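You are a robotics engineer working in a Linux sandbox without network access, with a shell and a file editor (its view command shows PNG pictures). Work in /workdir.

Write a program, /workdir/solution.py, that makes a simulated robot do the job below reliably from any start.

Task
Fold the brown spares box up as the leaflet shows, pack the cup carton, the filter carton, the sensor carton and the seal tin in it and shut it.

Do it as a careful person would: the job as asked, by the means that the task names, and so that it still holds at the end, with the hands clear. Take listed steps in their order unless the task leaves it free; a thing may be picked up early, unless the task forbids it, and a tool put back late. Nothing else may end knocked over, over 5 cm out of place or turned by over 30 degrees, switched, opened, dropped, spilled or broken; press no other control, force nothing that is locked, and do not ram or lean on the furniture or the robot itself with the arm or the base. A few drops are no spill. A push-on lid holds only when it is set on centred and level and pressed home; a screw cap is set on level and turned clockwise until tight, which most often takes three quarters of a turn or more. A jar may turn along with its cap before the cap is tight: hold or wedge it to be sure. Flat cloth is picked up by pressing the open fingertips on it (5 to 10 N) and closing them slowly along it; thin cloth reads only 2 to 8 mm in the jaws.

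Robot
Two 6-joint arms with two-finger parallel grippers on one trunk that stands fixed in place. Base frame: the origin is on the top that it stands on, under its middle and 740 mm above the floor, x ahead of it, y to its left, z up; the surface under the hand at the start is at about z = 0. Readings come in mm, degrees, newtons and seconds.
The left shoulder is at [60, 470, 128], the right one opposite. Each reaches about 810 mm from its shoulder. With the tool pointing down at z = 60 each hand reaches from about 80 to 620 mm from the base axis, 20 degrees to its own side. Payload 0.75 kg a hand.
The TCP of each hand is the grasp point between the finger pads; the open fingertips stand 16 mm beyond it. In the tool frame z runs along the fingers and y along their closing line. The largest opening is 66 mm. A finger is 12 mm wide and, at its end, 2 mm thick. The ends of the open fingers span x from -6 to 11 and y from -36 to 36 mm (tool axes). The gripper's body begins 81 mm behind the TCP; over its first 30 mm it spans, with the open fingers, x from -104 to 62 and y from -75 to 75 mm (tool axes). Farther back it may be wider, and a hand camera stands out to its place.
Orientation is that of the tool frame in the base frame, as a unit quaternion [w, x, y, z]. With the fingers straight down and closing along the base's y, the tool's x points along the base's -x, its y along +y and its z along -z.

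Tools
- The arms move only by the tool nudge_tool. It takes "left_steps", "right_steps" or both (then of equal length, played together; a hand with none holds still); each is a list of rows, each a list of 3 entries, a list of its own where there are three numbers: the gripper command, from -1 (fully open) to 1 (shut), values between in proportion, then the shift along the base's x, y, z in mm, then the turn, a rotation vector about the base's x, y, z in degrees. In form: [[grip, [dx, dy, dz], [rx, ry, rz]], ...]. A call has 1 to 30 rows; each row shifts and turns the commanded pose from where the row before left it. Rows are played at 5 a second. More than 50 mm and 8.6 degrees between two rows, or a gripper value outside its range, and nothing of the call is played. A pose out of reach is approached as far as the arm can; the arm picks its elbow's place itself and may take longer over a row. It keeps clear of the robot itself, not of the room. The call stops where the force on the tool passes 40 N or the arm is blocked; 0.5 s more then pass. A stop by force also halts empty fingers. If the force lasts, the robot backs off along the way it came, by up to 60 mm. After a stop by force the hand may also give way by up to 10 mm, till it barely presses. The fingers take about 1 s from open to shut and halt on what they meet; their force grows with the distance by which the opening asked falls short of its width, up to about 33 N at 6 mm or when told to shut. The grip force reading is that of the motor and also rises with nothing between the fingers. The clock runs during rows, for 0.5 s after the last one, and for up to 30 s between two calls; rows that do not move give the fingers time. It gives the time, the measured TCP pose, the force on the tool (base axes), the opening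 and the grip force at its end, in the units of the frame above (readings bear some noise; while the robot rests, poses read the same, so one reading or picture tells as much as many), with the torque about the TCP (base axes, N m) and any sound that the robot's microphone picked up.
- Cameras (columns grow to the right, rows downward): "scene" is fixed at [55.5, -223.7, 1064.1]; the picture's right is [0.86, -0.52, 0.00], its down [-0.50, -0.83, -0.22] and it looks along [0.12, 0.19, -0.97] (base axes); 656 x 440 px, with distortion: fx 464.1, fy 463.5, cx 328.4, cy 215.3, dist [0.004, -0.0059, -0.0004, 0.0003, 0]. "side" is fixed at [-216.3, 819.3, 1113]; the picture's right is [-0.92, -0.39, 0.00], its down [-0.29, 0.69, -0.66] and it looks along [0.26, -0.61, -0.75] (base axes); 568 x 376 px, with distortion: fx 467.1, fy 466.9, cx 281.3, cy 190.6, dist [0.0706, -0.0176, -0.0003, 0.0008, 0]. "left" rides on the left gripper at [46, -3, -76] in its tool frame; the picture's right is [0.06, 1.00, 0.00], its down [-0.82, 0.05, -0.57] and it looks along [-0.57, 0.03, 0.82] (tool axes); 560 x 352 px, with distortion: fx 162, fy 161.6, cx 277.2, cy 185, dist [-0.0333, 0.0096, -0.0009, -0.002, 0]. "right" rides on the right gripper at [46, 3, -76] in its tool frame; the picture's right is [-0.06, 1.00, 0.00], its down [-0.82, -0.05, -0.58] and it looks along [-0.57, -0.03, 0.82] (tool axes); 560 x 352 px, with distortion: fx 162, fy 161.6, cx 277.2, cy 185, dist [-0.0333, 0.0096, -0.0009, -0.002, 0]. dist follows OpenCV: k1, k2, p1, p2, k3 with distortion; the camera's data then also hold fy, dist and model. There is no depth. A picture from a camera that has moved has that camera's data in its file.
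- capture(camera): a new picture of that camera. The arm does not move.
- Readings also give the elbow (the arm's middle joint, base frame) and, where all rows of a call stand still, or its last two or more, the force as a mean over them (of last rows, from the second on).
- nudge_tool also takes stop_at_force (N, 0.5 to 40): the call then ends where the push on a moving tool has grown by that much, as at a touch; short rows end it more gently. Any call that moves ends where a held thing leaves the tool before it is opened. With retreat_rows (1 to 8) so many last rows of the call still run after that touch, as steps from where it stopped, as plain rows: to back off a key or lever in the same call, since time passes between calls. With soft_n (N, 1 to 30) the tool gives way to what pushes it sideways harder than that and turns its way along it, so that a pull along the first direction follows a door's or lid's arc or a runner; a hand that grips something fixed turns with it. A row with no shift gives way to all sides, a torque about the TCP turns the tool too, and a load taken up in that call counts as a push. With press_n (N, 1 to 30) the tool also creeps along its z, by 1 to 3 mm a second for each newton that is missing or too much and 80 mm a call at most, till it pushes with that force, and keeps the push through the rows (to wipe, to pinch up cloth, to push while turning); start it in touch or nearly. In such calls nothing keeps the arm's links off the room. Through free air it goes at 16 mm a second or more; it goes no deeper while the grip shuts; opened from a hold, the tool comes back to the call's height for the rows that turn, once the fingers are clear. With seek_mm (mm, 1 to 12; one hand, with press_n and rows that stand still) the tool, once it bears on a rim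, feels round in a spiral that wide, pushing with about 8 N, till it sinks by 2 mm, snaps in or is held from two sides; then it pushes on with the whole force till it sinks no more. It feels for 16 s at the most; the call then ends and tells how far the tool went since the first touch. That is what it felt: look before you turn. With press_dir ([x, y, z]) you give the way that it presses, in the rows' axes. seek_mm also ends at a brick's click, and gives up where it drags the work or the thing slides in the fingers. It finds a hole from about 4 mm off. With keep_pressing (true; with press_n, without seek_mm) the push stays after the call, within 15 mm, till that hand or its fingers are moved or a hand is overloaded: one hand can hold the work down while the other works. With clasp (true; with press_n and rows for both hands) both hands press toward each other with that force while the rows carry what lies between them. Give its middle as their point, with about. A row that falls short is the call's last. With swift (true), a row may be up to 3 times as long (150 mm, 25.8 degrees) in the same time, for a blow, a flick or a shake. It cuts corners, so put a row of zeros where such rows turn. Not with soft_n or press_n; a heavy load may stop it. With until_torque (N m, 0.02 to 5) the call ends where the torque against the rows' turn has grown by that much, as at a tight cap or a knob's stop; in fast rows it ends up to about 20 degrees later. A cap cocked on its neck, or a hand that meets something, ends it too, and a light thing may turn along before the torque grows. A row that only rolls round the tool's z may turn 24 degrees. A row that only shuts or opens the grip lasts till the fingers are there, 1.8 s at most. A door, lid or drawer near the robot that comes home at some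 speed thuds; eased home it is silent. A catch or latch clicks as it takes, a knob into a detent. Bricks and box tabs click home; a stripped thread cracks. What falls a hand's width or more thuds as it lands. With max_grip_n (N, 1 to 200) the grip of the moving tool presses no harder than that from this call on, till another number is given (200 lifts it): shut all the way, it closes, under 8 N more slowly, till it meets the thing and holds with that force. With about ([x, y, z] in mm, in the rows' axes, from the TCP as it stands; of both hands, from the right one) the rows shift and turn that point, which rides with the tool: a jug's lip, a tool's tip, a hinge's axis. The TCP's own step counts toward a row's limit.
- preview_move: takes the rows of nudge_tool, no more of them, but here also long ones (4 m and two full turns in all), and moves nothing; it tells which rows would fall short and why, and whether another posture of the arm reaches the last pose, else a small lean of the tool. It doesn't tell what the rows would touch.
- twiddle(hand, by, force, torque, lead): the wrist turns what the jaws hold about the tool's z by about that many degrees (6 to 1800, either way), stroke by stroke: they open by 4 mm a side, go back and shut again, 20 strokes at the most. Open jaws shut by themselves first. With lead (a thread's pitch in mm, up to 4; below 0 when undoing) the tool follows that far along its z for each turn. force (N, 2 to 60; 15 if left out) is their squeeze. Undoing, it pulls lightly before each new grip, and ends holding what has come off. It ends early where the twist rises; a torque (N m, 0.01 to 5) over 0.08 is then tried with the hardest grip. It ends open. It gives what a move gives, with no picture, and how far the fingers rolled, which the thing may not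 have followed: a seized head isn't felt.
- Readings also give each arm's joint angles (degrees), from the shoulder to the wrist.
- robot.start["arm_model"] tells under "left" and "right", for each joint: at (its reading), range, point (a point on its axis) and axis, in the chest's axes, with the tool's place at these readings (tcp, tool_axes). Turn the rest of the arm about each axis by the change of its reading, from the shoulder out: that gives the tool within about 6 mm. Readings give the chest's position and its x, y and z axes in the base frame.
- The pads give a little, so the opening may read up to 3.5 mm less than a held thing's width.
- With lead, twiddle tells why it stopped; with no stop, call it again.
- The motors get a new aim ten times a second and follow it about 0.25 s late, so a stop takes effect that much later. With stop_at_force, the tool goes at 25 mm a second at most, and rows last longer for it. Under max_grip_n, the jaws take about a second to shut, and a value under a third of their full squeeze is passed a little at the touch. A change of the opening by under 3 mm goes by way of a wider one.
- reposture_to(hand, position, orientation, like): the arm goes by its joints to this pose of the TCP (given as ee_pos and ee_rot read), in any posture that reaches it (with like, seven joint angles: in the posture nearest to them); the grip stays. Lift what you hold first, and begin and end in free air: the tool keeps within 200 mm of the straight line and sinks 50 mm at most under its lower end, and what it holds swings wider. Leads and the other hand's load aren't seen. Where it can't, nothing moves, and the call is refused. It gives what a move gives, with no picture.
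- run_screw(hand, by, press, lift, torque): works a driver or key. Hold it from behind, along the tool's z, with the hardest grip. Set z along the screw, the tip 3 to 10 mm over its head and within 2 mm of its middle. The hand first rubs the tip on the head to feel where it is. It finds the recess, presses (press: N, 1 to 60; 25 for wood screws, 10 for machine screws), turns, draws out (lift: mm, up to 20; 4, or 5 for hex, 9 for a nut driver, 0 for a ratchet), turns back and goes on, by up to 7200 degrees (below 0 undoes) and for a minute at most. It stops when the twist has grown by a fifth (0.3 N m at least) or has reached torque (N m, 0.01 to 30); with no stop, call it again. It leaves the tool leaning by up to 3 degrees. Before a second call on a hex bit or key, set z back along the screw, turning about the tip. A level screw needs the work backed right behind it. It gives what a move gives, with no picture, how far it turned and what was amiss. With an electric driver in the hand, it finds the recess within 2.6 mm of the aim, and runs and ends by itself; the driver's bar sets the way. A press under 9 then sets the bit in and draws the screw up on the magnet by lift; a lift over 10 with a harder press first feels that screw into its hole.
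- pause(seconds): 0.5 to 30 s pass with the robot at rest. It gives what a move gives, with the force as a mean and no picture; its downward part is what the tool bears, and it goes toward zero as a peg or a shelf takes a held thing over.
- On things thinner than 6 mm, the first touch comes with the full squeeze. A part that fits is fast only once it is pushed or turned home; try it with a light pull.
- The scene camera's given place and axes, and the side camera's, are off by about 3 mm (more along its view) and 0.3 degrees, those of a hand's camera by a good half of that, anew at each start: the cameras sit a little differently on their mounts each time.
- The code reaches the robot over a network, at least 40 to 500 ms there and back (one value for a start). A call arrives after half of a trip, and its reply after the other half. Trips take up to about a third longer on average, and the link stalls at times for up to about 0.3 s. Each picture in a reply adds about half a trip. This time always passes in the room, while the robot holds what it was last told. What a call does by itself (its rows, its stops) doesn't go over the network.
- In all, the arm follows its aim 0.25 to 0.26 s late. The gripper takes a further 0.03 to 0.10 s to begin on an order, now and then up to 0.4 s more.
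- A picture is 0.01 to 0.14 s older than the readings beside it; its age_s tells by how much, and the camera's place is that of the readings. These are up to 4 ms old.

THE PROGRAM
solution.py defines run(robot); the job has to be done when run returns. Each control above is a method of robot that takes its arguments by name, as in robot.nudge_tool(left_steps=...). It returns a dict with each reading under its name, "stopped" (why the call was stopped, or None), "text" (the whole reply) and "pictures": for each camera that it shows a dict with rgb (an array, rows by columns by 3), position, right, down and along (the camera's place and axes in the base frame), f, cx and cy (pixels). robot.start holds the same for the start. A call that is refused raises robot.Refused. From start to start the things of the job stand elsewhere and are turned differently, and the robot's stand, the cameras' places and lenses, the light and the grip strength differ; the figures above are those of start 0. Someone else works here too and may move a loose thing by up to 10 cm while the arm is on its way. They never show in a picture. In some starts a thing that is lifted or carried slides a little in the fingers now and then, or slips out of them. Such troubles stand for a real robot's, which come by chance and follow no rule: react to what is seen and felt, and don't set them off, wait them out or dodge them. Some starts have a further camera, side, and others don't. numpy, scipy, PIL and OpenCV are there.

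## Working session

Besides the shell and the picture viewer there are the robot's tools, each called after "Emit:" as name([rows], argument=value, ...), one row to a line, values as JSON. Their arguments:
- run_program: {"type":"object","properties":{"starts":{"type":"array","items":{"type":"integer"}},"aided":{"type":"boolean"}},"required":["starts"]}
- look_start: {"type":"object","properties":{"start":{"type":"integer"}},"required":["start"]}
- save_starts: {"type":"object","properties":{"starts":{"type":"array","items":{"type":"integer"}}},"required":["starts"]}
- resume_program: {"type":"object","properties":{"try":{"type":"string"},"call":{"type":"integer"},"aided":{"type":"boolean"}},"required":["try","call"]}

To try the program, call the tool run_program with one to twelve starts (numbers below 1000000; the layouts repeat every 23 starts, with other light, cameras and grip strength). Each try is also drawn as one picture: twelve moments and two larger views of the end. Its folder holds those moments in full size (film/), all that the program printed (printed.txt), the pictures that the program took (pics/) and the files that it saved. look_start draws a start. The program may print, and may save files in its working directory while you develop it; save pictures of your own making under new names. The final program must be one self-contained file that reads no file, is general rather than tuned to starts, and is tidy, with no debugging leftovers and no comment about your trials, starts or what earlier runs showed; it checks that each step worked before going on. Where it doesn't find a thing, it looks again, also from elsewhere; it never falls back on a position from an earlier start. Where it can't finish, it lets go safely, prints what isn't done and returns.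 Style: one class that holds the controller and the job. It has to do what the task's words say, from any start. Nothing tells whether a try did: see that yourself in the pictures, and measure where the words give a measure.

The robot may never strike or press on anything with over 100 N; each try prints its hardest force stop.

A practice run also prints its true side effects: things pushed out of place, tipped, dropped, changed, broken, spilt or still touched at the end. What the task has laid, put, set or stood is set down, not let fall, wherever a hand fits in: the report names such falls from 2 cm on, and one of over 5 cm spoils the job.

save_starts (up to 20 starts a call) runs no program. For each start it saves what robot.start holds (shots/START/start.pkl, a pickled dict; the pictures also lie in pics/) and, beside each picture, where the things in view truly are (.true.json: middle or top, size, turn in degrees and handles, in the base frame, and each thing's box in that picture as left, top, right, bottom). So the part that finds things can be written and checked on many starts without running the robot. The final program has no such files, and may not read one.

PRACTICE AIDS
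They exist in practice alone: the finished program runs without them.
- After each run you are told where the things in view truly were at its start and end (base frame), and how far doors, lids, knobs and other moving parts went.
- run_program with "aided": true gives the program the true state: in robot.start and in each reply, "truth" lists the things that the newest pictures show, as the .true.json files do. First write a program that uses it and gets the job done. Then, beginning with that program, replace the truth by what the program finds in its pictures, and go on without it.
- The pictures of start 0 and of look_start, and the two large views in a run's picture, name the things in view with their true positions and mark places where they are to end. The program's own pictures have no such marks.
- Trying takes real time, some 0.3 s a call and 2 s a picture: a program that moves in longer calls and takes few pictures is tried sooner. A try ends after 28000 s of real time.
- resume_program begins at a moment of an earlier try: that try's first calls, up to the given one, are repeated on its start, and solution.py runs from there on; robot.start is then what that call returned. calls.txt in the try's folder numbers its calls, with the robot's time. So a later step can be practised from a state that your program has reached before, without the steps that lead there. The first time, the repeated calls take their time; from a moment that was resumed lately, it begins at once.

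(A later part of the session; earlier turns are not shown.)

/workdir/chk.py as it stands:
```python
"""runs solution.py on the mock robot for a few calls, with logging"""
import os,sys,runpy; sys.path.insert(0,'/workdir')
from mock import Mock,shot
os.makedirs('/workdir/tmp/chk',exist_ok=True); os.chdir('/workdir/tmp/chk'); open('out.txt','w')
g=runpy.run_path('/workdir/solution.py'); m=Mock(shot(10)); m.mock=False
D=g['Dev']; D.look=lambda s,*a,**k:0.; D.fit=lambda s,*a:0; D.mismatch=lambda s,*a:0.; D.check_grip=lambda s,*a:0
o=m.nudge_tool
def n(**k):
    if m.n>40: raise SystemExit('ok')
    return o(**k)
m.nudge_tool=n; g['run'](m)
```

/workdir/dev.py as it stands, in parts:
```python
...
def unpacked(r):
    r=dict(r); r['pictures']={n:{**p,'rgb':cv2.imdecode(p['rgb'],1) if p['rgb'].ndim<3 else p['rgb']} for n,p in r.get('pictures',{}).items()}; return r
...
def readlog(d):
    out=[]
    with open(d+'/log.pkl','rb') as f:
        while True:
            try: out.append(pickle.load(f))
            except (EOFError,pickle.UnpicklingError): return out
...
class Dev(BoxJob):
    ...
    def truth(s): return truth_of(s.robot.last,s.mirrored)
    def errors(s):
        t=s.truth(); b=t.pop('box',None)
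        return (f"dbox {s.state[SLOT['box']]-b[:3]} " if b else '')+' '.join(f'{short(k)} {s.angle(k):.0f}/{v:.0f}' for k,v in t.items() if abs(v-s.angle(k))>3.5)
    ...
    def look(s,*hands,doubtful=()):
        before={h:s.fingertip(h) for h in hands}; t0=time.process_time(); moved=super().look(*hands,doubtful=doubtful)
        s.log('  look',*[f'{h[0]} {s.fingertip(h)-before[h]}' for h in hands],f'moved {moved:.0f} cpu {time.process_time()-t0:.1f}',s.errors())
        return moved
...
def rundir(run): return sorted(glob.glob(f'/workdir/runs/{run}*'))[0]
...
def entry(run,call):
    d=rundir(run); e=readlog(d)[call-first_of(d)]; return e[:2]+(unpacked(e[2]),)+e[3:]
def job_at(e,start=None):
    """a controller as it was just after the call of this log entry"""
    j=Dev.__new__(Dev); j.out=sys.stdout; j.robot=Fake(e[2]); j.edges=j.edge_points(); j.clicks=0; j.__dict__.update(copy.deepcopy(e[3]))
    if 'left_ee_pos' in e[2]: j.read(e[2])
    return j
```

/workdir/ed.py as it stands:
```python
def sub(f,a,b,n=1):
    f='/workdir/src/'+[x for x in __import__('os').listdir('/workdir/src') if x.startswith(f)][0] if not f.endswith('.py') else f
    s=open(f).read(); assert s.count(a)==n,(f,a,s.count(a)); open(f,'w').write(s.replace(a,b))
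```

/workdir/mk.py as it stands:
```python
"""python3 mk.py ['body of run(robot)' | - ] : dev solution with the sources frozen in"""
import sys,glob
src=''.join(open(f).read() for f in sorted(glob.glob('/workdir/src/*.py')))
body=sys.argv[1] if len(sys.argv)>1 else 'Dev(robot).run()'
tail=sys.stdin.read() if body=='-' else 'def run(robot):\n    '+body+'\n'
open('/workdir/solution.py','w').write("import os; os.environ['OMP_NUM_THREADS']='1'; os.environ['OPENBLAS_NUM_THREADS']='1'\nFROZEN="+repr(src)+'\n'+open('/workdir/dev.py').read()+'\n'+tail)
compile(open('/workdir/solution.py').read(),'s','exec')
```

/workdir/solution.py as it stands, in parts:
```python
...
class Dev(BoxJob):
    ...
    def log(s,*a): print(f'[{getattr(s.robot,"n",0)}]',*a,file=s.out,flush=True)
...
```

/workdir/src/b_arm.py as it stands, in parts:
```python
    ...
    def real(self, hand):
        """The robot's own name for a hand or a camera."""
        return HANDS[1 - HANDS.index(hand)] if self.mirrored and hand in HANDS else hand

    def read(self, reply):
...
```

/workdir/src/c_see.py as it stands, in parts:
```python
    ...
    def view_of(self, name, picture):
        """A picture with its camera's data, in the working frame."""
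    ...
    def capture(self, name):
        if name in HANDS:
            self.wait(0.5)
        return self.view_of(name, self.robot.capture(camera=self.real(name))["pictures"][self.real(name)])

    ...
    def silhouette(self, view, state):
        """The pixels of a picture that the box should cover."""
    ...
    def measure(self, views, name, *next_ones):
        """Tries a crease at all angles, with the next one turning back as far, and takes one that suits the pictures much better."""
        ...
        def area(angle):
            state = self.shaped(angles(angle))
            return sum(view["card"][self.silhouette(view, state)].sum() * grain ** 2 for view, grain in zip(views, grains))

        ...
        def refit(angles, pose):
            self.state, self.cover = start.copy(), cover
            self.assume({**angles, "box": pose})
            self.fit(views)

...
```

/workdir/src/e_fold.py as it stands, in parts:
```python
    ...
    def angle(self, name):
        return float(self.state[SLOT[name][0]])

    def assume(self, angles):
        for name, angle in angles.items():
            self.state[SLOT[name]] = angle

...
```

View /workdir/tmp/a.png

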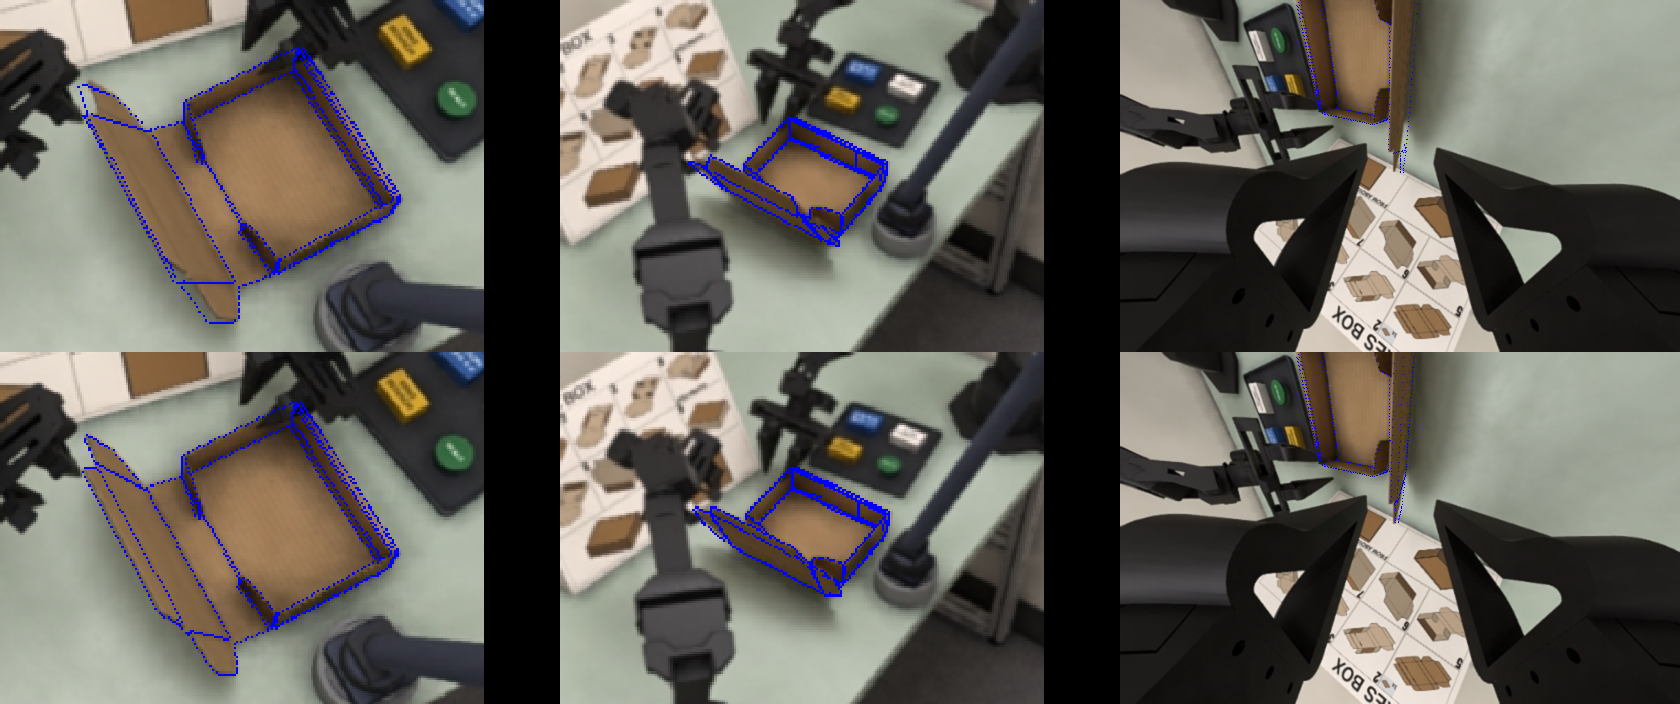

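```bash
cd /workdir; cat > tmp/e.py <<'E'
from ed import sub
sub('c_see','''"""Tries a crease at all angles, with the next one turning back as far, and takes one that suits the pictures much better."""''',
 '''"""Tries a crease at all angles, with the next one turning back as far: (gain in card that is explained, best angles)."""''')
sub('c_see','''        better = abs(best - self.angle(name)) > 4.0 and area(best) > area(self.angle(name)) + 250.0 * len(views)
        if better:
            self.assume(angles(best))
        return better''','''        return (abs(best - self.angle(name)) > 4.0) * (area(best) - area(self.angle(name))) / len(views), angles(best)''')
sub('c_see','''        for _ in range(3):
            if not any([self.measure(views, *names) for names in trials]):
                break
            refit({name: self.angle(name) for name in doubtful}, start[SLOT["box"]])
''','''        for _ in range(2 * len(doubtful)):
            gain, angles = max((self.measure(views, *names) for names in trials), key=lambda entry: entry[0])
            if gain < 250.0:
                break
            refit({name: angles.get(name, self.angle(name)) for name in doubtful}, start[SLOT["box"]])
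''')
E
python3 -c "import sys; sys.path.insert(0,'.'); exec(open('tmp/e.py').read())"
cat > tmp/relook.py <<'E'
from dev import *
def relook(run,last):
    L=readlog(rundir(run)); k=last; caps=[]
    while any(x[0]=='look' for x in L[k][4]): k-=1
    V={}
    for i in range(k+1,last+1):
        if L[i][0]=='capture':
            e=L[i][:2]+(unpacked(L[i][2]),)+L[i][3:]; j=job_at(e); n=e[1]['camera']; V[j.real(n)]=j.view_of(j.real(n),e[2]['pictures'][n])
    j.capture=lambda n:V[n]; return j,[h for h in HANDS if h in V]
E
cat > tmp/a.py <<'E'
exec(open('tmp/relook.py').read())
for run,c in (('046_start110',254),('046_start110',319),('046_start108',490),('046_start103',259),('046_start111',272)):
    j,h=relook(run,c)
    if c==319: j.assume({'flap':0})
    j.look(*h,doubtful=['back','lid','flap'])
j,h=relook('046_start110',254); V=[j.capture(n) for n in j.fixed+h]; j.fit(V); print(j.errors(),[j.measure(V,*n) for n in (['back'],['lid'],['flap'],['back','lid'],['lid','flap'])])
E
python3 -c "import sys; sys.path.insert(0,'.'); exec(open('tmp/a.py').read())"
```

```text
[0]   look l [ 2.   2.8 -0.4] moved 7 cpu 0.8 dbox [3.8 0.6 0.1] rim 82/87 inner 97/92 back 12/-0 lid 32/49 flap 19/-1 fe+ 84/90 be+ 77/70
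[0]   look l [ 4.9  2.  -0.1] moved 8 cpu 1.5 dbox [ 4.7  0.7 -0.2] rim 82/87 inner 97/92 fe+ 83/90
[0]   look l [-8.8  2.4 -1.9] r [-5.9  2.6 -0.1] moved 7 cpu 2.1 dbox [-0.7 -1.5  0.3] rim 82/86 flap 24/29
[0]   look l [ 6.3  3.3 -0.2] moved 9 cpu 0.8 dbox [ 1.6 -0.3 -0.2] fe+ 86/90 be+ 78/86
[0]   look l [ 5.6  3.  -0. ] moved 8 cpu 0.8 dbox [4.6 2.3 0.2] rim 82/87 inner 97/92 fe+ 86/90 be+ 76/87
dbox [7.1 2.  1.1] rim 82/87 inner 97/92 back 37/-0 lid 14/49 fe+ 84/90 be+ 77/70 [(np.float64(10441.136601740485), {'back': np.float64(30.0)}), (np.float64(8020.541796214723), {'lid': np.float64(3.0)}), (np.float64(0.0), {'flap': np.float64(0.0)}), (np.float64(10614.558497539818), {'back': np.float64(0.0), 'lid': np.float64(50.99528857173056)}), (np.float64(8385.886302664818), {'lid': np.float64(3.0), 'flap': np.float64(10.94301966866971)})]
```

```bash
cd /workdir; cat > tmp/a.py <<'E'
exec(open('tmp/relook.py').read())
j,h=relook('046_start110',254); print(j.truth()['box'])
f=j.fit
def fit(v,*a):
    b=[round(j.angle(k)) for k in ('back','lid','flap')]; f(v,*a); print(b,'->',[round(j.angle(k)) for k in ('back','lid','flap')],j.state[SLOT['box']],[int(x['card'][j.silhouette(x,j.state)].sum()) for x in v])
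j.fit=fit; m=j.measure
def measure(v,*n):
    r=m(v,*n); print('   ',round(r[0]),{k:round(x) for k,x in r[1].items()},end=''); return r
j.measure=measure
j.look(*h,doubtful=['back','lid','flap'])
E
python3 -c "import sys; sys.path.insert(0,'.'); exec(open('tmp/a.py').read())"
```

```text
[188.0, -2.0, 1.0, 0, 2.0]
[37, 14, 0] -> [12, 32, 19] [191.8  -1.4   1.1] [11548, 2802, 21032]
    0 {'back': 12}    0 {'lid': 30}    0 {'flap': 18}    0 {'back': 9, 'lid': 35}    0 {'lid': 30, 'flap': 20}[0]   look l [ 2.   2.8 -0.4] moved 7 cpu 0.8 dbox [3.8 0.6 0.1] rim 82/87 inner 97/92 back 12/-0 lid 32/49 flap 19/-1 fe+ 84/90 be+ 77/70
```

```bash
cd /workdir; cat > build.py <<'E'
"""python3 build.py : the self-contained solution.py"""
import glob,re
src=''.join(open(f).read() for f in sorted(glob.glob('/workdir/src/*.py')))
src=''.join(l for l in src.splitlines(True) if not l.strip().startswith('self.log('))
assert 'self.log' not in src
compile(src,'solution.py','exec'); open('/workdir/solution.py','w').write(src); print(len(src.splitlines()),'lines')
E
(python3 mock.py 108 2>&1 | tail -1 &  python3 mock.py 2 2>&1 | tail -1; wait); python3 mock.py 16 | tail -1; grep "TROUBLE\|CRASH\|CLOSE" tmp/mock/{2,16}/out.txt | cut -c1-170; tail -3 tmp/mock/2/out.txt | cut -c1-200
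```

```text
FileNotFoundError: [Errno 2] No such file or directory: '/workdir/shots/108/start.pkl'
2 calls 330 time 874 cpu 32
16 calls 333 time 886 cpu 40
[324] CARD right {'flap': (0, [-24, 13, -32])} [('shut', 36), ('move_both', 6)]
[326] CARD right {'flap': (1, [-21, 11, -28])} [('shut', 38), ('move', 4)]
[338] END t 874 
```

```bash
cd /workdir; python3 mk.py && python3 chk.py; rm -rf tmp/src_047; cp -r src tmp/src_047; df -h /workdir | tail -1
```

```text
/dev/vda        252G  4.3G   77G   6% /
ok
```

Emit:
run_program(starts=[108,112,114,115,116,117,118,119,120,121,122,123], aided=true)

```text
start 108: the program ran to its end; ended at 1035 s after 517 calls; force stops 0; side effects: none; picture: runs/047_start108/film.png
truly, at the start (base frame, mm): brown spares box middle [210.0, 67.0, 2.0], turned 4.0 degrees; cup carton middle [157.0, -241.0, 15.0], turned 29.0 degrees; brown spares box inside top [210.0, 69.0, 3.0], turned 4.0 degrees; filter carton middle [235.0, -203.0, 14.0], turned 20.0 degrees; sensor carton middle [193.0, -318.0, 14.0], turned 22.0 degrees; seal tin middle [272.0, -282.0, 14.0], turned 25.0 degrees; spares tray middle [214.0, -262.0, 6.0], turned 25.0 degrees; brown spares box right lid wing middle [306.0, 263.0, 2.0], turned to 0.0 degrees (shut 90.0, open 0.0); brown spares box lid flap middle [191.0, 338.0, 2.0], turned to 0.0 degrees (shut 90.0, open 0.0); brown spares box lid middle [197.0, 253.0, 2.0], turned to 0.0 degrees (shut 90.0, open 0.0); brown spares box right back ear middle [323.0, 170.0, 2.0], turned to 0.0 degrees (shut 90.0, open 0.0); brown spares box inner wall middle [221.0, -83.0, 2.0], turned to 0.0 degrees (shut 90.0, open 0.0); brown spares box wall top middle [219.0, -56.0, 2.0], turned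 to -0.0 degrees (shut 90.0, open 0.0); leaflet middle [492.0, 79.0, 133.0], turned -90.0 degrees; brown spares box back wall middle [203.0, 162.0, 2.0], turned to -0.0 degrees (shut 90.0, open 0.0); brown spares box right front ear middle [337.0, -22.0, 2.0], turned to -0.0 degrees (shut 90.0, open 0.0)
truly, at the end (base frame, mm): brown spares box middle [189.0, -15.0, 2.0], turned 5.0 degrees; brown spares box inside top [189.0, -13.0, 3.0], turned 5.0 degrees; spares tray middle [214.0, -262.0, 6.0], turned 25.0 degrees; leaflet middle [492.0, 79.0, 133.0], turned -90.0 degrees; brown spares box wall top middle [195.0, -83.0, 50.0], turned to 80.7 degrees (shut 90.0, open 0.0); brown spares box right back ear middle [252.0, 60.0, 26.0], turned to 89.4 degrees (shut 90.0, open 0.0); brown spares box front wall middle [196.0, -86.0, 26.0], turned to 89.5 degrees (shut 90.0, open 0.0); brown spares box inner wall middle [195.0, -79.0, 27.0], turned to 98.3 degrees (shut 90.0, open 0.0); brown spares box lid flap middle [195.0, -74.0, 25.0], turned to 85.0 degrees (shut 90.0, open 0.0); brown spares box back wall middle [182.0, 58.0, 26.0], turned to 87.5 degrees (shut 90.0, open 0.0)
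truly, parts that move: brown spares box right lid wing turns from 90 (shut) to 0 (open) degrees: 0 at the start, 0 to 163.7 on the way, 94.8 at the end; brown spares box lid flap turns from 90 (shut) to 0 (open) degrees: 0 at the start, -29.6 to 120.9 on the way, 85 at the end; brown spares box lid turns from 90 (shut) to 0 (open) degrees: 0 at the start, -0.3 to 94.7 on the way, 94.7 at the end; brown spares box right back ear turns from 90 (shut) to 0 (open) degrees: 0 at the start, -23.8 to 137.6 on the way, 89.4 at the end; brown spares box inner wall turns from 90 (shut) to 0 (open) degrees: 0 at the start, 0 to 107.7 on the way, 98.3 at the end; brown spares box wall top turns from 90 (shut) to 0 (open) degrees: -0 at the start, -0.2 to 98.5 on the way, 80.7 at the end; brown spares box back wall turns from 90 (shut) to 0 (open) degrees: -0 at the start, -1.8 to 90.6 on the way, 87.5 at the end; brown spares box right front ear turns from 90 (shut) to 0 (open) degrees: -0 at the start, -23.8 to 136.1 on the way, 89.6 at the end

start 112: the program ran to its end; ended at 970 s after 504 calls; force stops 0; side effects: none; picture: runs/047_start112/film.png
truly, at the start (base frame, mm): brown spares box middle [135.0, 146.0, 2.0], turned -3.0 degrees; cup carton middle [259.0, -284.0, 15.0], turned -176.0 degrees; brown spares box inside top [135.0, 148.0, 3.0], turned -3.0 degrees; filter carton middle [172.0, -286.0, 14.0], turned 175.0 degrees; sensor carton middle [258.0, -199.0, 14.0], turned 177.0 degrees; seal tin middle [171.0, -199.0, 14.0], turned -180.0 degrees; brown spares box right front ear middle [250.0, 43.0, 2.0], turned to -0.0 degrees (shut 90.0, open 0.0); brown spares box right side middle [255.0, 141.0, 2.0], turned to 0.0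 degrees (shut 90.0, open 0.0); brown spares box wall top middle [129.0, 23.0, 2.0], turned to -0.0 degrees (shut 90.0, open 0.0); brown spares box inner wall middle [128.0, -3.0, 2.0], turned to 0.0 degrees (shut 90.0, open 0.0); brown spares box front wall middle [130.0, 51.0, 2.0], turned to -0.0 degrees (shut 90.0, open 0.0); leaflet middle [494.0, 149.0, 133.0], turned -99.0 degrees; brown spares box right back ear middle [260.0, 236.0, 2.0], turned to 0.0 degrees (shut 90.0, open 0.0); spares tray middle [216.0, -241.0, 6.0], turned -180.0 degrees; brown spares box back wall middle [139.0, 242.0, 2.0], turned to -0.0 degrees (shut 90.0, open 0.0); brown spares box left front ear middle [10.0, 55.0, 2.0], turned to -0.0 degrees (shut 90.0, open 0.0)
truly, at the end (base frame, mm): brown spares box middle [180.0, -4.0, 2.0], turned 3.0 degrees; brown spares box inside top [180.0, -3.0, 3.0], turned 3.0 degrees; leaflet middle [494.0, 149.0, 133.0], turned -99.0 degrees; spares tray middle [216.0, -238.0, 6.0], turned -180.0 degrees; brown spares box right back ear middle [247.0, 67.0, 26.0], turned to 89.4 degrees (shut 90.0, open 0.0); brown spares box wall top middle [184.0, -73.0, 50.0], turned to 80.4 degrees (shut 90.0, open 0.0); brown spares box front wall middle [184.0, -76.0, 26.0], turned to 89.5 degrees (shut 90.0, open 0.0); brown spares box inner wall middle [184.0, -69.0, 27.0], turned to 98.6 degrees (shut 90.0, open 0.0); brown spares box back wall middle [177.0, 68.0, 26.0], turned to 87.4 degrees (shut 90.0, open 0.0); brown spares box lid flap middle [183.0, -65.0, 28.0], turned to 86.5 degrees (shut 90.0, open 0.0)
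truly, parts that move: brown spares box right front ear turns from 90 (shut) to 0 (open) degrees: -0 at the start, -18.9 to 138 on the way, 89.8 at the end; brown spares box right side turns from 90 (shut) to 0 (open) degrees: 0 at the start, -0.1 to 142.9 on the way, 89.5 at the end; brown spares box wall top turns from 90 (shut) to 0 (open) degrees: -0 at the start, -0.1 to 98.4 on the way, 80.4 at the end; brown spares box inner wall turns from 90 (shut) to 0 (open) degrees: 0 at the start, 0 to 108.3 on the way, 98.6 at the end; brown spares box front wall turns from 90 (shut) to 0 (open) degrees: -0 at the start, -0 to 90.7 on the way, 89.5 at the end; brown spares box right back ear turns from 90 (shut) to 0 (open) degrees: 0 at the start, -18.9 to 137.5 on the way, 89.4 at the end; brown spares box back wall turns from 90 (shut) to 0 (open) degrees: -0 at the start, -1.1 to 90.5 on the way, 87.4 at the end; brown spares box left front ear turns from 90 (shut) to 0 (open) degrees: -0 at the start, -22 to 136.7 on the way, 89.9 at the end

start 114: the program ran to its end; ended at 147 s after 114 calls; force stops 0; side effects: none; picture: runs/047_start114/film.png
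truly, at the start (base frame, mm): brown spares box middle [174.0, 99.0, 2.0], turned -21.0 degrees; cup carton middle [139.0, -197.0, 15.0], turned 27.0 degrees; brown spares box inside top [175.0, 101.0, 3.0], turned -21.0 degrees; filter carton middle [219.0, -163.0, 14.0], turned 18.0 degrees; sensor carton middle [171.0, -276.0, 14.0], turned 20.0 degrees; seal tin middle [252.0, -243.0, 14.0], turned 23.0 degrees; brown spares box lid flap middle [271.0, 354.0, 2.0], turned to 0.0 degrees (shut 90.0, open 0.0); brown spares box right lid wing middle [344.0, 237.0, 2.0], turned to 0.0 degrees (shut 90.0, open 0.0); brown spares box lid middle [240.0, 273.0, 2.0], turned to 0.0 degrees (shut 90.0, open 0.0); spares tray middle [195.0, -220.0, 6.0], turned 23.0 degrees; brown spares box left lid wing middle [138.0, 315.0, 2.0], turned to 0.0 degrees (shut 90.0, open 0.0); leaflet middle [490.0, 124.0, 133.0], turned -85.0 degrees; brown spares box right back ear middle [320.0, 145.0, 2.0], turned to 0.0 degrees (shut 90.0, open 0.0); brown spares box back wall middle [208.0, 189.0, 2.0], turned to -0.0 degrees (shut 90.0, open 0.0); brown spares box left back ear middle [95.0, 231.0, 2.0], turned to 0.0 degrees (shut 90.0, open 0.0)
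truly, at the end (base frame, mm): brown spares box middle [174.0, 99.0, 2.0], turned -21.0 degrees; cup carton middle [139.0, -197.0, 15.0], turned 27.0 degrees; brown spares box inside top [175.0, 101.0, 3.0], turned -21.0 degrees; filter carton middle [219.0, -163.0, 14.0], turned 18.0 degrees; sensor carton middle [171.0, -276.0, 14.0], turned 20.0 degrees; seal tin middle [252.0, -243.0, 14.0], turned 23.0 degrees; brown spares box lid flap middle [271.0, 354.0, 2.0], turned to 0.0 degrees (shut 90.0, open 0.0); brown spares box right lid wing middle [344.0, 237.0, 2.0], turned to 0.0 degrees (shut 90.0, open 0.0); leaflet middle [490.0, 124.0, 133.0], turned -85.0 degrees; brown spares box lid middle [240.0, 273.0, 2.0], turned to 0.0 degrees (shut 90.0, open 0.0); brown spares box right back ear middle [320.0, 145.0, 2.0], turned to 0.0 degrees (shut 90.0, open 0.0); spares tray middle [195.0, -220.0, 6.0], turned 23.0 degrees; brown spares box back wall middle [208.0, 189.0, 2.0], turned to -0.0 degrees (shut 90.0, open 0.0); brown spares box left lid wing middle [138.0, 315.0, 2.0], turned to 0.0 degrees (shut 90.0, open 0.0); brown spares box right side middle [287.0, 56.0, 2.0], turned to 0.0 degrees (shut 90.0, open 0.0); brown spares box left back ear middle [95.0, 231.0, 2.0], turned to 0.0 degrees (shut 90.0, open 0.0)
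truly, parts that move: brown spares box lid flap turns from 90 (shut) to 0 (open) degrees: 0 at the start, 0 to 0 on the way, 0 at the end; brown spares box right lid wing turns from 90 (shut) to 0 (open) degrees: 0 at the start, 0 to 0 on the way, 0 at the end; brown spares box lid turns from 90 (shut) to 0 (open) degrees: 0 at the start, 0 to 0 on the way, 0 at the end; brown spares box left lid wing turns from 90 (shut) to 0 (open) degrees: 0 at the start, 0 to 0 on the way, 0 at the end; brown spares box right back ear turns from 90 (shut) to 0 (open) degrees: 0 at the start, 0 to 0 on the way, 0 at the end; brown spares box back wall turns from 90 (shut) to 0 (open) degrees: -0 at the start, -0 to -0 on the way, -0 at the end; brown spares box left back ear turns from 90 (shut) to 0 (open) degrees: 0 at the start, 0 to 0 on the way, 0 at the end; brown spares box right side turns from 90 (shut) to 0 (open) degrees: 0 at the start, 0 to 0 on the way, 0 at the end
Stopped, because the right hand's pictures do not suit the blank. Not done: calibrate a hand; fold a side up; fold a side up; fold a back ear in; fold a back ear in; fold a front ear in; fold a front ear in; fold and lock the front wall; raise the back wall; square the back wall; fold a wing in; fold a wing in; fold the flap; pack the cup carton; pack the filter carton; pack the sensor carton; pack the seal tin; shut the lid.

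start 115: the program ran to its end; ended at 1090 s after 532 calls; force stops 0; side effects: none; picture: runs/047_start115/film.png
truly, at the start (base frame, mm): brown spares box middle [159.0, 139.0, 2.0], turned 18.0 degrees; cup carton middle [87.0, -313.0, 15.0], turned 79.0 degrees; brown spares box inside top [158.0, 140.0, 3.0], turned 18.0 degrees; filter carton middle [108.0, -228.0, 14.0], turned 70.0 degrees; sensor carton middle [169.0, -335.0, 14.0], turned 72.0 degrees; seal tin middle [192.0, -251.0, 14.0], turned 75.0 degrees; spares tray middle [139.0, -282.0, 6.0], turned 75.0 degrees; brown spares box right lid wing middle [207.0, 352.0, 2.0], turned to 0.0 degrees (shut 90.0, open 0.0); brown spares box right back ear middle [245.0, 266.0, 2.0], turned to 0.0 degrees (shut 90.0, open 0.0); brown spares box right side middle [274.0, 175.0, 2.0], turned to 0.0 degrees (shut 90.0, open 0.0); brown spares box lid flap middle [77.0, 398.0, 2.0], turned to 0.0 degrees (shut 90.0, open 0.0); brown spares box lid middle [103.0, 316.0, 2.0], turned to 0.0 degrees (shut 90.0, open 0.0); leaflet middle [486.0, 77.0, 133.0], turned -90.0 degrees; brown spares box back wall middle [130.0, 230.0, 2.0], turned to -0.0 degrees (shut 90.0, open 0.0)
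truly, at the end (base frame, mm): brown spares box middle [194.0, -11.0, 2.0], turned 3.0 degrees; brown spares box inside top [194.0, -10.0, 3.0], turned 3.0 degrees; leaflet middle [486.0, 77.0, 133.0], turned -90.0 degrees; spares tray middle [140.0, -283.0, 6.0], turned 75.0 degrees; brown spares box wall top middle [198.0, -80.0, 50.0], turned to 80.5 degrees (shut 90.0, open 0.0); brown spares box right back ear middle [260.0, 60.0, 25.0], turned to 89.5 degrees (shut 90.0, open 0.0); brown spares box front wall middle [198.0, -83.0, 26.0], turned to 89.5 degrees (shut 90.0, open 0.0); brown spares box inner wall middle [197.0, -76.0, 27.0], turned to 98.5 degrees (shut 90.0, open 0.0); brown spares box lid flap middle [197.0, -72.0, 26.0], turned to 85.5 degrees (shut 90.0, open 0.0); brown spares box back wall middle [190.0, 61.0, 26.0], turned to 87.5 degrees (shut 90.0, open 0.0)
truly, parts that move: brown spares box right lid wing turns from 90 (shut) to 0 (open) degrees: 0 at the start, -0.4 to 164.8 on the way, 97.1 at the end; brown spares box right back ear turns from 90 (shut) to 0 (open) degrees: 0 at the start, -14.7 to 138 on the way, 89.5 at the end; brown spares box right side turns from 90 (shut) to 0 (open) degrees: 0 at the start, 0 to 141.6 on the way, 90.9 at the end; brown spares box lid flap turns from 90 (shut) to 0 (open) degrees: 0 at the start, -22.4 to 124.8 on the way, 85.5 at the end; brown spares box lid turns from 90 (shut) to 0 (open) degrees: 0 at the start, -0.2 to 94.2 on the way, 94.2 at the end; brown spares box back wall turns from 90 (shut) to 0 (open) degrees: -0 at the start, -1.1 to 90.6 on the way, 87.5 at the end; brown spares box right front ear turns from 90 (shut) to 0 (open) degrees: -0 at the start, -14.8 to 136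 on the way, 89.6 at the end; brown spares box left back ear turns from 90 (shut) to 0 (open) degrees: 0 at the start, -20.4 to 137.9 on the way, 89.4 at the end

start 116: the program ran to its end; ended at 1063 s after 549 calls; force stops 0; side effects: none; picture: runs/047_start116/film.png
truly, at the start (base frame, mm): brown spares box middle [163.0, 87.0, 2.0], turned 0.0 degrees; cup carton middle [127.0, -287.0, 15.0], turned -174.0 degrees; brown spares box inside top [163.0, 88.0, 3.0], turned 0.0 degrees; filter carton middle [40.0, -291.0, 14.0], turned 177.0 degrees; sensor carton middle [124.0, -202.0, 14.0], turned 179.0 degrees; seal tin middle [37.0, -204.0, 14.0], turned -178.0 degrees; spares tray middle [82.0, -245.0, 6.0], turned -178.0 degrees; brown spares box right lid wing middle [273.0, 276.0, 2.0], turned to 0.0 degrees (shut 90.0, open 0.0); brown spares box lid flap middle [163.0, 359.0, 2.0], turned to 0.0 degrees (shut 90.0, open 0.0); brown spares box lid middle [163.0, 273.0, 2.0], turned to 0.0 degrees (shut 90.0, open 0.0); brown spares box right back ear middle [283.0, 182.0, 2.0], turned to 0.0 degrees (shut 90.0, open 0.0); brown spares box inner wall middle [163.0, -63.0, 2.0], turned to 0.0 degrees (shut 90.0, open 0.0); leaflet middle [471.0, 80.0, 133.0], turned -73.0 degrees; brown spares box wall top middle [163.0, -36.0, 2.0], turned to -0.0 degrees (shut 90.0, open 0.0); brown spares box back wall middle [163.0, 182.0, 2.0], turned to -0.0 degrees (shut 90.0, open 0.0); brown spares box right front ear middle [284.0, -11.0, 2.0], turned to -0.0 degrees (shut 90.0, open 0.0)
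truly, at the end (base frame, mm): brown spares box middle [175.0, -5.0, 2.0], turned 6.0 degrees; brown spares box inside top [174.0, -3.0, 3.0], turned 6.0 degrees; leaflet middle [471.0, 80.0, 133.0], turned -73.0 degrees; brown spares box right back ear middle [237.0, 70.0, 26.0], turned to 89.4 degrees (shut 90.0, open 0.0); brown spares box wall top middle [182.0, -73.0, 50.0], turned to 80.5 degrees (shut 90.0, open 0.0); spares tray middle [82.0, -247.0, 6.0], turned -178.0 degrees; brown spares box front wall middle [182.0, -76.0, 26.0], turned to 89.5 degrees (shut 90.0, open 0.0)
truly, parts that move: brown spares box right lid wing turns from 90 (shut) to 0 (open) degrees: 0 at the start, 0 to 165.2 on the way, 94.3 at the end; brown spares box lid flap turns from 90 (shut) to 0 (open) degrees: 0 at the start, -19.1 to 136.5 on the way, 86.9 at the end; brown spares box lid turns from 90 (shut) to 0 (open) degrees: 0 at the start, -0.2 to 92.8 on the way, 92.8 at the end; brown spares box right back ear turns from 90 (shut) to 0 (open) degrees: 0 at the start, -22.5 to 136.5 on the way, 89.4 at the end; brown spares box inner wall turns from 90 (shut) to 0 (open) degrees: 0 at the start, 0 to 108.5 on the way, 98.5 at the end; brown spares box wall top turns from 90 (shut) to 0 (open) degrees: -0 at the start, -0.1 to 98.3 on the way, 80.5 at the end; brown spares box back wall turns from 90 (shut) to 0 (open) degrees: -0 at the start, -1.3 to 90.7 on the way, 87.4 at the end; brown spares box right front ear turns from 90 (shut) to 0 (open) degrees: -0 at the start, -22.6 to 137.7 on the way, 89.6 at the end

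start 117: the program ran to its end; ended at 1156 s after 562 calls; force stops 0; side effects: none; picture: runs/047_start117/film.png
truly, at the start (base frame, mm): brown spares box middle [179.0, -135.0, 2.0], turned -145.0 degrees; cup carton middle [260.0, 365.0, 15.0], turned -74.0 degrees; brown spares box inside top [180.0, -136.0, 3.0], turned -145.0 degrees; filter carton middle [280.0, 280.0, 14.0], turned -83.0 degrees; sensor carton middle [177.0, 347.0, 14.0], turned -81.0 degrees; seal tin middle [194.0, 261.0, 14.0], turned -78.0 degrees; brown spares box lid flap middle [337.0, -357.0, 2.0], turned to 0.0 degrees (shut 90.0, open 0.0); brown spares box lid middle [287.0, -286.0, 2.0], turned to -0.0 degrees (shut 90.0, open 0.0); spares tray middle [227.0, 314.0, 6.0], turned -78.0 degrees; brown spares box right lid wing middle [199.0, -353.0, 2.0], turned to 0.0 degrees (shut 90.0, open 0.0); brown spares box left lid wing middle [379.0, -225.0, 2.0], turned to 0.0 degrees (shut 90.0, open 0.0); brown spares box back wall middle [235.0, -213.0, 2.0], turned to -0.0 degrees (shut 90.0, open 0.0); brown spares box right back ear middle [136.0, -282.0, 2.0], turned to 0.0 degrees (shut 90.0, open 0.0); brown spares box left back ear middle [333.0, -142.0, 2.0], turned to 0.0 degrees (shut 90.0, open 0.0)
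truly, at the end (base frame, mm): brown spares box inside top [196.0, 3.0, 3.0], turned 177.0 degrees; spares tray middle [227.0, 314.0, 6.0], turned -78.0 degrees; brown spares box wall top middle [200.0, 73.0, 50.0], turned to 80.9 degrees (shut 90.0, open 0.0); brown spares box front wall middle [201.0, 77.0, 26.0], turned to 89.5 degrees (shut 90.0, open 0.0); brown spares box inner wall middle [200.0, 70.0, 27.0], turned to 98.2 degrees (shut 90.0, open 0.0); brown spares box lid flap middle [200.0, 65.0, 23.0], turned to 84.5 degrees (shut 90.0, open 0.0); brown spares box back wall middle [192.0, -68.0, 26.0], turned to 87.6 degrees (shut 90.0, open 0.0); brown spares box left side middle [293.0, -1.0, 26.0], turned to 89.8 degrees (shut 90.0, open 0.0); brown spares box left lid wing middle [286.0, -5.0, 28.0], turned to 94.6 degrees (shut 90.0, open 0.0)
truly, parts that move: brown spares box lid flap turns from 90 (shut) to 0 (open) degrees: 0 at the start, -21.7 to 112.3 on the way, 84.5 at the end; brown spares box lid turns from 90 (shut) to 0 (open) degrees: -0 at the start, -0.2 to 95.2 on the way, 95.2 at the end; brown spares box right lid wing turns from 90 (shut) to 0 (open) degrees: 0 at the start, -0.3 to 166.2 on the way, 97.2 at the end; brown spares box left lid wing turns from 90 (shut) to 0 (open) degrees: 0 at the start, 0 to 163.2 on the way, 94.6 at the end; brown spares box back wall turns from 90 (shut) to 0 (open) degrees: -0 at the start, -1.4 to 90.6 on the way, 87.6 at the end; brown spares box right back ear turns from 90 (shut) to 0 (open) degrees: 0 at the start, -25.1 to 137.8 on the way, 90 at the end; brown spares box left back ear turns from 90 (shut) to 0 (open) degrees: 0 at the start, -14.7 to 137.6 on the way, 89.4 at the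 end; brown spares box left side turns from 90 (shut) to 0 (open) degrees: 0 at the start, -0.1 to 141.6 on the way, 89.8 at the end

start 118: the program ran to its end; ended at 1134 s after 558 calls; force stops 0; side effects: none; picture: runs/047_start118/film.png
truly, at the start (base frame, mm): brown spares box middle [184.0, 133.0, 2.0], turned 27.0 degrees; cup carton middle [120.0, -290.0, 15.0], turned 148.0 degrees; brown spares box inside top [183.0, 135.0, 3.0], turned 27.0 degrees; filter carton middle [49.0, -239.0, 14.0], turned 139.0 degrees; sensor carton middle [170.0, -221.0, 14.0], turned 141.0 degrees; seal tin middle [101.0, -169.0, 14.0], turned 144.0 degrees; brown spares box inner wall middle [252.0, 0.0, 2.0], turned to 0.0 degrees (shut 90.0, open 0.0); brown spares box wall top middle [240.0, 24.0, 2.0], turned to -0.0 degrees (shut 90.0, open 0.0); brown spares box front wall middle [228.0, 48.0, 2.0], turned to -0.0 degrees (shut 90.0, open 0.0); brown spares box right front ear middle [336.0, 101.0, 2.0], turned to -0.0 degrees (shut 90.0, open 0.0); leaflet middle [486.0, 111.0, 133.0], turned -78.0 degrees; brown spares box left front ear middle [121.0, -8.0, 2.0], turned to -0.0 degrees (shut 90.0, open 0.0); brown spares box right side middle [292.0, 188.0, 2.0], turned to 0.0 degrees (shut 90.0, open 0.0); brown spares box left side middle [77.0, 79.0, 2.0], turned to 0.0 degrees (shut 90.0, open 0.0); brown spares box back wall middle [141.0, 219.0, 2.0], turned to -0.0 degrees (shut 90.0, open 0.0); brown spares box right back ear middle [249.0, 273.0, 2.0], turned to 0.0 degrees (shut 90.0, open 0.0)
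truly, at the end (base frame, mm): brown spares box middle [197.0, 1.0, 2.0], turned 3.0 degrees; brown spares box inside top [196.0, 3.0, 3.0], turned 3.0 degrees; leaflet middle [486.0, 111.0, 133.0], turned -78.0 degrees; brown spares box right back ear middle [262.0, 74.0, 26.0], turned to 89.4 degrees (shut 90.0, open 0.0); brown spares box wall top middle [201.0, -67.0, 50.0], turned to 81.1 degrees (shut 90.0, open 0.0); spares tray middle [107.0, -227.0, 6.0], turned 143.0 degrees; brown spares box front wall middle [201.0, -71.0, 26.0], turned to 89.5 degrees (shut 90.0, open 0.0); brown spares box back wall middle [192.0, 74.0, 26.0], turned to 87.5 degrees (shut 90.0, open 0.0); brown spares box inner wall middle [200.0, -64.0, 27.0], turned to 97.9 degrees (shut 90.0, open 0.0); brown spares box right lid wing middle [286.0, 11.0, 29.0], turned to 96.5 degrees (shut 90.0, open 0.0)
truly, parts that move: brown spares box inner wall turns from 90 (shut) to 0 (open) degrees: 0 at the start, 0 to 108.1 on the way, 97.9 at the end; brown spares box wall top turns from 90 (shut) to 0 (open) degrees: -0 at the start, -0.1 to 98.5 on the way, 81.1 at the end; brown spares box front wall turns from 90 (shut) to 0 (open) degrees: -0 at the start, -0 to 90.6 on the way, 89.5 at the end; brown spares box right front ear turns from 90 (shut) to 0 (open) degrees: -0 at the start, -64.5 to 137.2 on the way, 89.6 at the end; brown spares box left front ear turns from 90 (shut) to 0 (open) degrees: -0 at the start, -22.3 to 135.7 on the way, 89.8 at the end; brown spares box right side turns from 90 (shut) to 0 (open) degrees: 0 at the start, -0.1 to 156.6 on the way, 89.7 at the end; brown spares box left side turns from 90 (shut) to 0 (open) degrees: 0 at the start, -0.1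 to 144.2 on the way, 89.7 at the end; brown spares box back wall turns from 90 (shut) to 0 (open) degrees: -0 at the start, -1.2 to 90.6 on the way, 87.5 at the end

start 119: the program ran to its end; ended at 1017 s after 518 calls; force stops 0; side effects: none; picture: runs/047_start119/film.png
truly, at the start (base frame, mm): brown spares box middle [179.0, 67.0, 2.0], turned 37.0 degrees; cup carton middle [271.0, -327.0, 15.0], turned -83.0 degrees; brown spares box inside top [178.0, 69.0, 3.0], turned 37.0 degrees; filter carton middle [277.0, -414.0, 14.0], turned -92.0 degrees; sensor carton middle [186.0, -332.0, 14.0], turned -90.0 degrees; seal tin middle [190.0, -419.0, 14.0], turned -87.0 degrees; spares tray middle [231.0, -373.0, 6.0], turned -87.0 degrees; brown spares box right lid wing middle [154.0, 285.0, 2.0], turned to 0.0 degrees (shut 90.0, open 0.0); brown spares box right back ear middle [219.0, 216.0, 2.0], turned to 0.0 degrees (shut 90.0, open 0.0); brown spares box right side middle [276.0, 140.0, 2.0], turned to 0.0 degrees (shut 90.0, open 0.0)
truly, at the end (base frame, mm): brown spares box middle [187.0, -10.0, 2.0], turned 4.0 degrees; brown spares box inside top [187.0, -8.0, 3.0], turned 4.0 degrees; spares tray middle [230.0, -373.0, 6.0], turned -87.0 degrees; leaflet middle [468.0, 33.0, 133.0], turned -91.0 degrees; brown spares box wall top middle [192.0, -78.0, 50.0], turned to 81.4 degrees (shut 90.0, open 0.0); brown spares box right back ear middle [251.0, 64.0, 26.0], turned to 89.4 degrees (shut 90.0, open 0.0); brown spares box front wall middle [193.0, -81.0, 26.0], turned to 89.5 degrees (shut 90.0, open 0.0); brown spares box inner wall middle [192.0, -74.0, 27.0], turned to 97.6 degrees (shut 90.0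, open 0.0); brown spares box lid flap middle [192.0, -70.0, 29.0], turned to 86.6 degrees (shut 90.0, open 0.0); brown spares box back wall middle [182.0, 63.0, 26.0], turned to 87.4 degrees (shut 90.0, open 0.0); brown spares box right side middle [284.0, -3.0, 26.0], turned to 89.5 degrees (shut 90.0, open 0.0); brown spares box right lid wing middle [275.0, 1.0, 31.0], turned to 99.9 degrees (shut 90.0, open 0.0)
truly, parts that move: brown spares box right lid wing turns from 90 (shut) to 0 (open) degrees: 0 at the start, 0 to 172 on the way, 99.9 at the end; brown spares box right back ear turns from 90 (shut) to 0 (open) degrees: 0 at the start, -26.4 to 137.1 on the way, 89.4 at the end; brown spares box right side turns from 90 (shut) to 0 (open) degrees: 0 at the start, -0.1 to 145.7 on the way, 89.5 at the end; brown spares box inner wall turns from 90 (shut) to 0 (open) degrees: -0 at the start, -0 to 105.3 on the way, 97.6 at the end; brown spares box right front ear turns from 90 (shut) to 0 (open) degrees: -0 at the start, -26.4 to 135.7 on the way, 89.6 at the end; brown spares box back wall turns from 90 (shut) to 0 (open) degrees: -0 at the start, -1.1 to 90.6 on the way, 87.4 at the end; brown spares box lid turns from 90 (shut) to 0 (open) degrees: -0 at the start, -0.2 to 93.1 on the way, 93.1 at the end; brown spares box left back ear turns from 90 (shut) to 0 (open) degrees: 0 at the start, -24.6 to 138.1 on the way, 89.7 at the end

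start 120: the program ran to its end; ended at 1034 s after 496 calls; force stops 1, the hardest at 40 N; side effects: none; picture: runs/047_start120/film.png
truly, at the start (base frame, mm): brown spares box middle [174.0, -128.0, 2.0], turned 160.0 degrees; cup carton middle [253.0, 334.0, 15.0], turned -86.0 degrees; brown spares box inside top [173.0, -130.0, 3.0], turned 160.0 degrees; filter carton middle [254.0, 247.0, 14.0], turned -95.0 degrees; sensor carton middle [168.0, 334.0, 14.0], turned -93.0 degrees; seal tin middle [167.0, 247.0, 14.0], turned -90.0 degrees; brown spares box inner wall middle [225.0, 13.0, 2.0], turned to 0.0 degrees (shut 90.0, open 0.0); brown spares box wall top middle [216.0, -12.0, 2.0], turned to -0.0 degrees (shut 90.0, open 0.0); brown spares box left front ear middle [320.0, -78.0, 2.0], turned to -0.0 degrees (shut 90.0, open 0.0); brown spares box front wall middle [207.0, -38.0, 2.0], turned to -0.0 degrees (shut 90.0, open 0.0); brown spares box left side middle [287.0, -169.0, 2.0], turned to 0.0 degrees (shut 90.0, open 0.0); brown spares box right front ear middle [94.0, 5.0, 2.0], turned to -0.0 degrees (shut 90.0, open 0.0); spares tray middle [210.0, 291.0, 6.0], turned -90.0 degrees; brown spares box right side middle [61.0, -87.0, 2.0], turned to 0.0 degrees (shut 90.0, open 0.0); brown spares box left back ear middle [255.0, -259.0, 2.0], turned to 0.0 degrees (shut 90.0, open 0.0); brown spares box back wall middle [141.0, -218.0, 2.0], turned to -0.0 degrees (shut 90.0, open 0.0)
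truly, at the end (base frame, mm): brown spares box inside top [196.0, -8.0, 3.0], turned -178.0 degrees; spares tray middle [210.0, 291.0, 6.0], turned -90.0 degrees; brown spares box back wall middle [198.0, -79.0, 26.0], turned to 87.4 degrees (shut 90.0, open 0.0); brown spares box wall top middle [194.0, 63.0, 50.0], turned to 80.7 degrees (shut 90.0, open 0.0); brown spares box front wall middle [194.0, 66.0, 26.0], turned to 89.5 degrees (shut 90.0, open 0.0); brown spares box left lid wing middle [286.0, -8.0, 31.0], turned to 96.3 degrees (shut 90.0, open 0.0); brown spares box inner wall middle [194.0, 59.0, 27.0], turned to 98.3 degrees (shut 90.0, open 0.0); brown spares box lid flap middle [194.0, 54.0, 30.0], turned to 86.9 degrees (shut 90.0, open 0.0); brown spares box left side middle [293.0, -3.0, 26.0], turned to 89.5 degrees (shut 90.0, open 0.0)
truly, parts that move: brown spares box inner wall turns from 90 (shut) to 0 (open) degrees: 0 at the start, 0 to 108.1 on the way, 98.3 at the end; brown spares box wall top turns from 90 (shut) to 0 (open) degrees: -0 at the start, -0.1 to 98.6 on the way, 80.7 at the end; brown spares box left front ear turns from 90 (shut) to 0 (open) degrees: -0 at the start, -45.8 to 135.6 on the way, 89.6 at the end; brown spares box front wall turns from 90 (shut) to 0 (open) degrees: -0 at the start, -0.1 to 90.8 on the way, 89.5 at the end; brown spares box left side turns from 90 (shut) to 0 (open) degrees: 0 at the start, -0.1 to 151.2 on the way, 89.5 at the end; brown spares box right front ear turns from 90 (shut) to 0 (open) degrees: -0 at the start, -18.6 to 136.9 on the way, 89.8 at the end; brown spares box right side turns from 90 (shut) to 0 (open) degrees: 0 at the start, -0.1 to 142.7 on the way, 89.5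 at the end; brown spares box left back ear turns from 90 (shut) to 0 (open) degrees: 0 at the start, -45.7 to 137 on the way, 90 at the end

start 121: the program ran to its end; ended at 1015 s after 521 calls; force stops 0; side effects: none; picture: runs/047_start121/film.png
truly, at the start (base frame, mm): brown spares box middle [151.0, 105.0, 2.0], turned 0.0 degrees; cup carton middle [161.0, -297.0, 15.0], turned -155.0 degrees; brown spares box inside top [151.0, 107.0, 3.0], turned 0.0 degrees; filter carton middle [80.0, -329.0, 14.0], turned -164.0 degrees; sensor carton middle [130.0, -218.0, 14.0], turned -162.0 degrees; seal tin middle [48.0, -248.0, 14.0], turned -159.0 degrees; spares tray middle [105.0, -272.0, 6.0], turned -159.0 degrees; brown spares box right lid wing middle [261.0, 294.0, 2.0], turned to 0.0 degrees (shut 90.0, open 0.0); brown spares box lid flap middle [151.0, 377.0, 2.0], turned to 0.0 degrees (shut 90.0, open 0.0); leaflet middle [473.0, 155.0, 133.0], turned -84.0 degrees; brown spares box right back ear middle [271.0, 200.0, 2.0], turned to 0.0 degrees (shut 90.0, open 0.0); brown spares box lid middle [151.0, 291.0, 2.0], turned to 0.0 degrees (shut 90.0, open 0.0); brown spares box back wall middle [151.0, 201.0, 2.0], turned to -0.0 degrees (shut 90.0, open 0.0); brown spares box inner wall middle [151.0, -45.0, 2.0], turned to 0.0 degrees (shut 90.0, open 0.0)
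truly, at the end (base frame, mm): brown spares box middle [187.0, 4.0, 2.0], turned 6.0 degrees; brown spares box inside top [187.0, 6.0, 3.0], turned 6.0 degrees; leaflet middle [473.0, 155.0, 133.0], turned -84.0 degrees; brown spares box right back ear middle [250.0, 79.0, 26.0], turned to 89.4 degrees (shut 90.0, open 0.0); spares tray middle [105.0, -274.0, 6.0], turned -159.0 degrees; brown spares box wall top middle [194.0, -64.0, 50.0], turned to 81.6 degrees (shut 90.0, open 0.0); brown spares box front wall middle [194.0, -67.0, 26.0], turned to 89.5 degrees (shut 90.0, open 0.0); brown spares box back wall middle [180.0, 77.0, 26.0], turned to 87.4 degrees (shut 90.0, open 0.0); brown spares box inner wall middle [193.0, -60.0, 27.0], turned to 97.4 degrees (shut 90.0, open 0.0); brown spares box lid flap middle [193.0, -56.0, 29.0], turned to 86.7 degrees (shut 90.0, open 0.0); brown spares box right lid wing middle [276.0, 17.0, 31.0], turned to 95.7 degrees (shut 90.0, open 0.0); brown spares box right side middle [283.0, 14.0, 26.0], turned to 89.5 degrees (shut 90.0, open 0.0)
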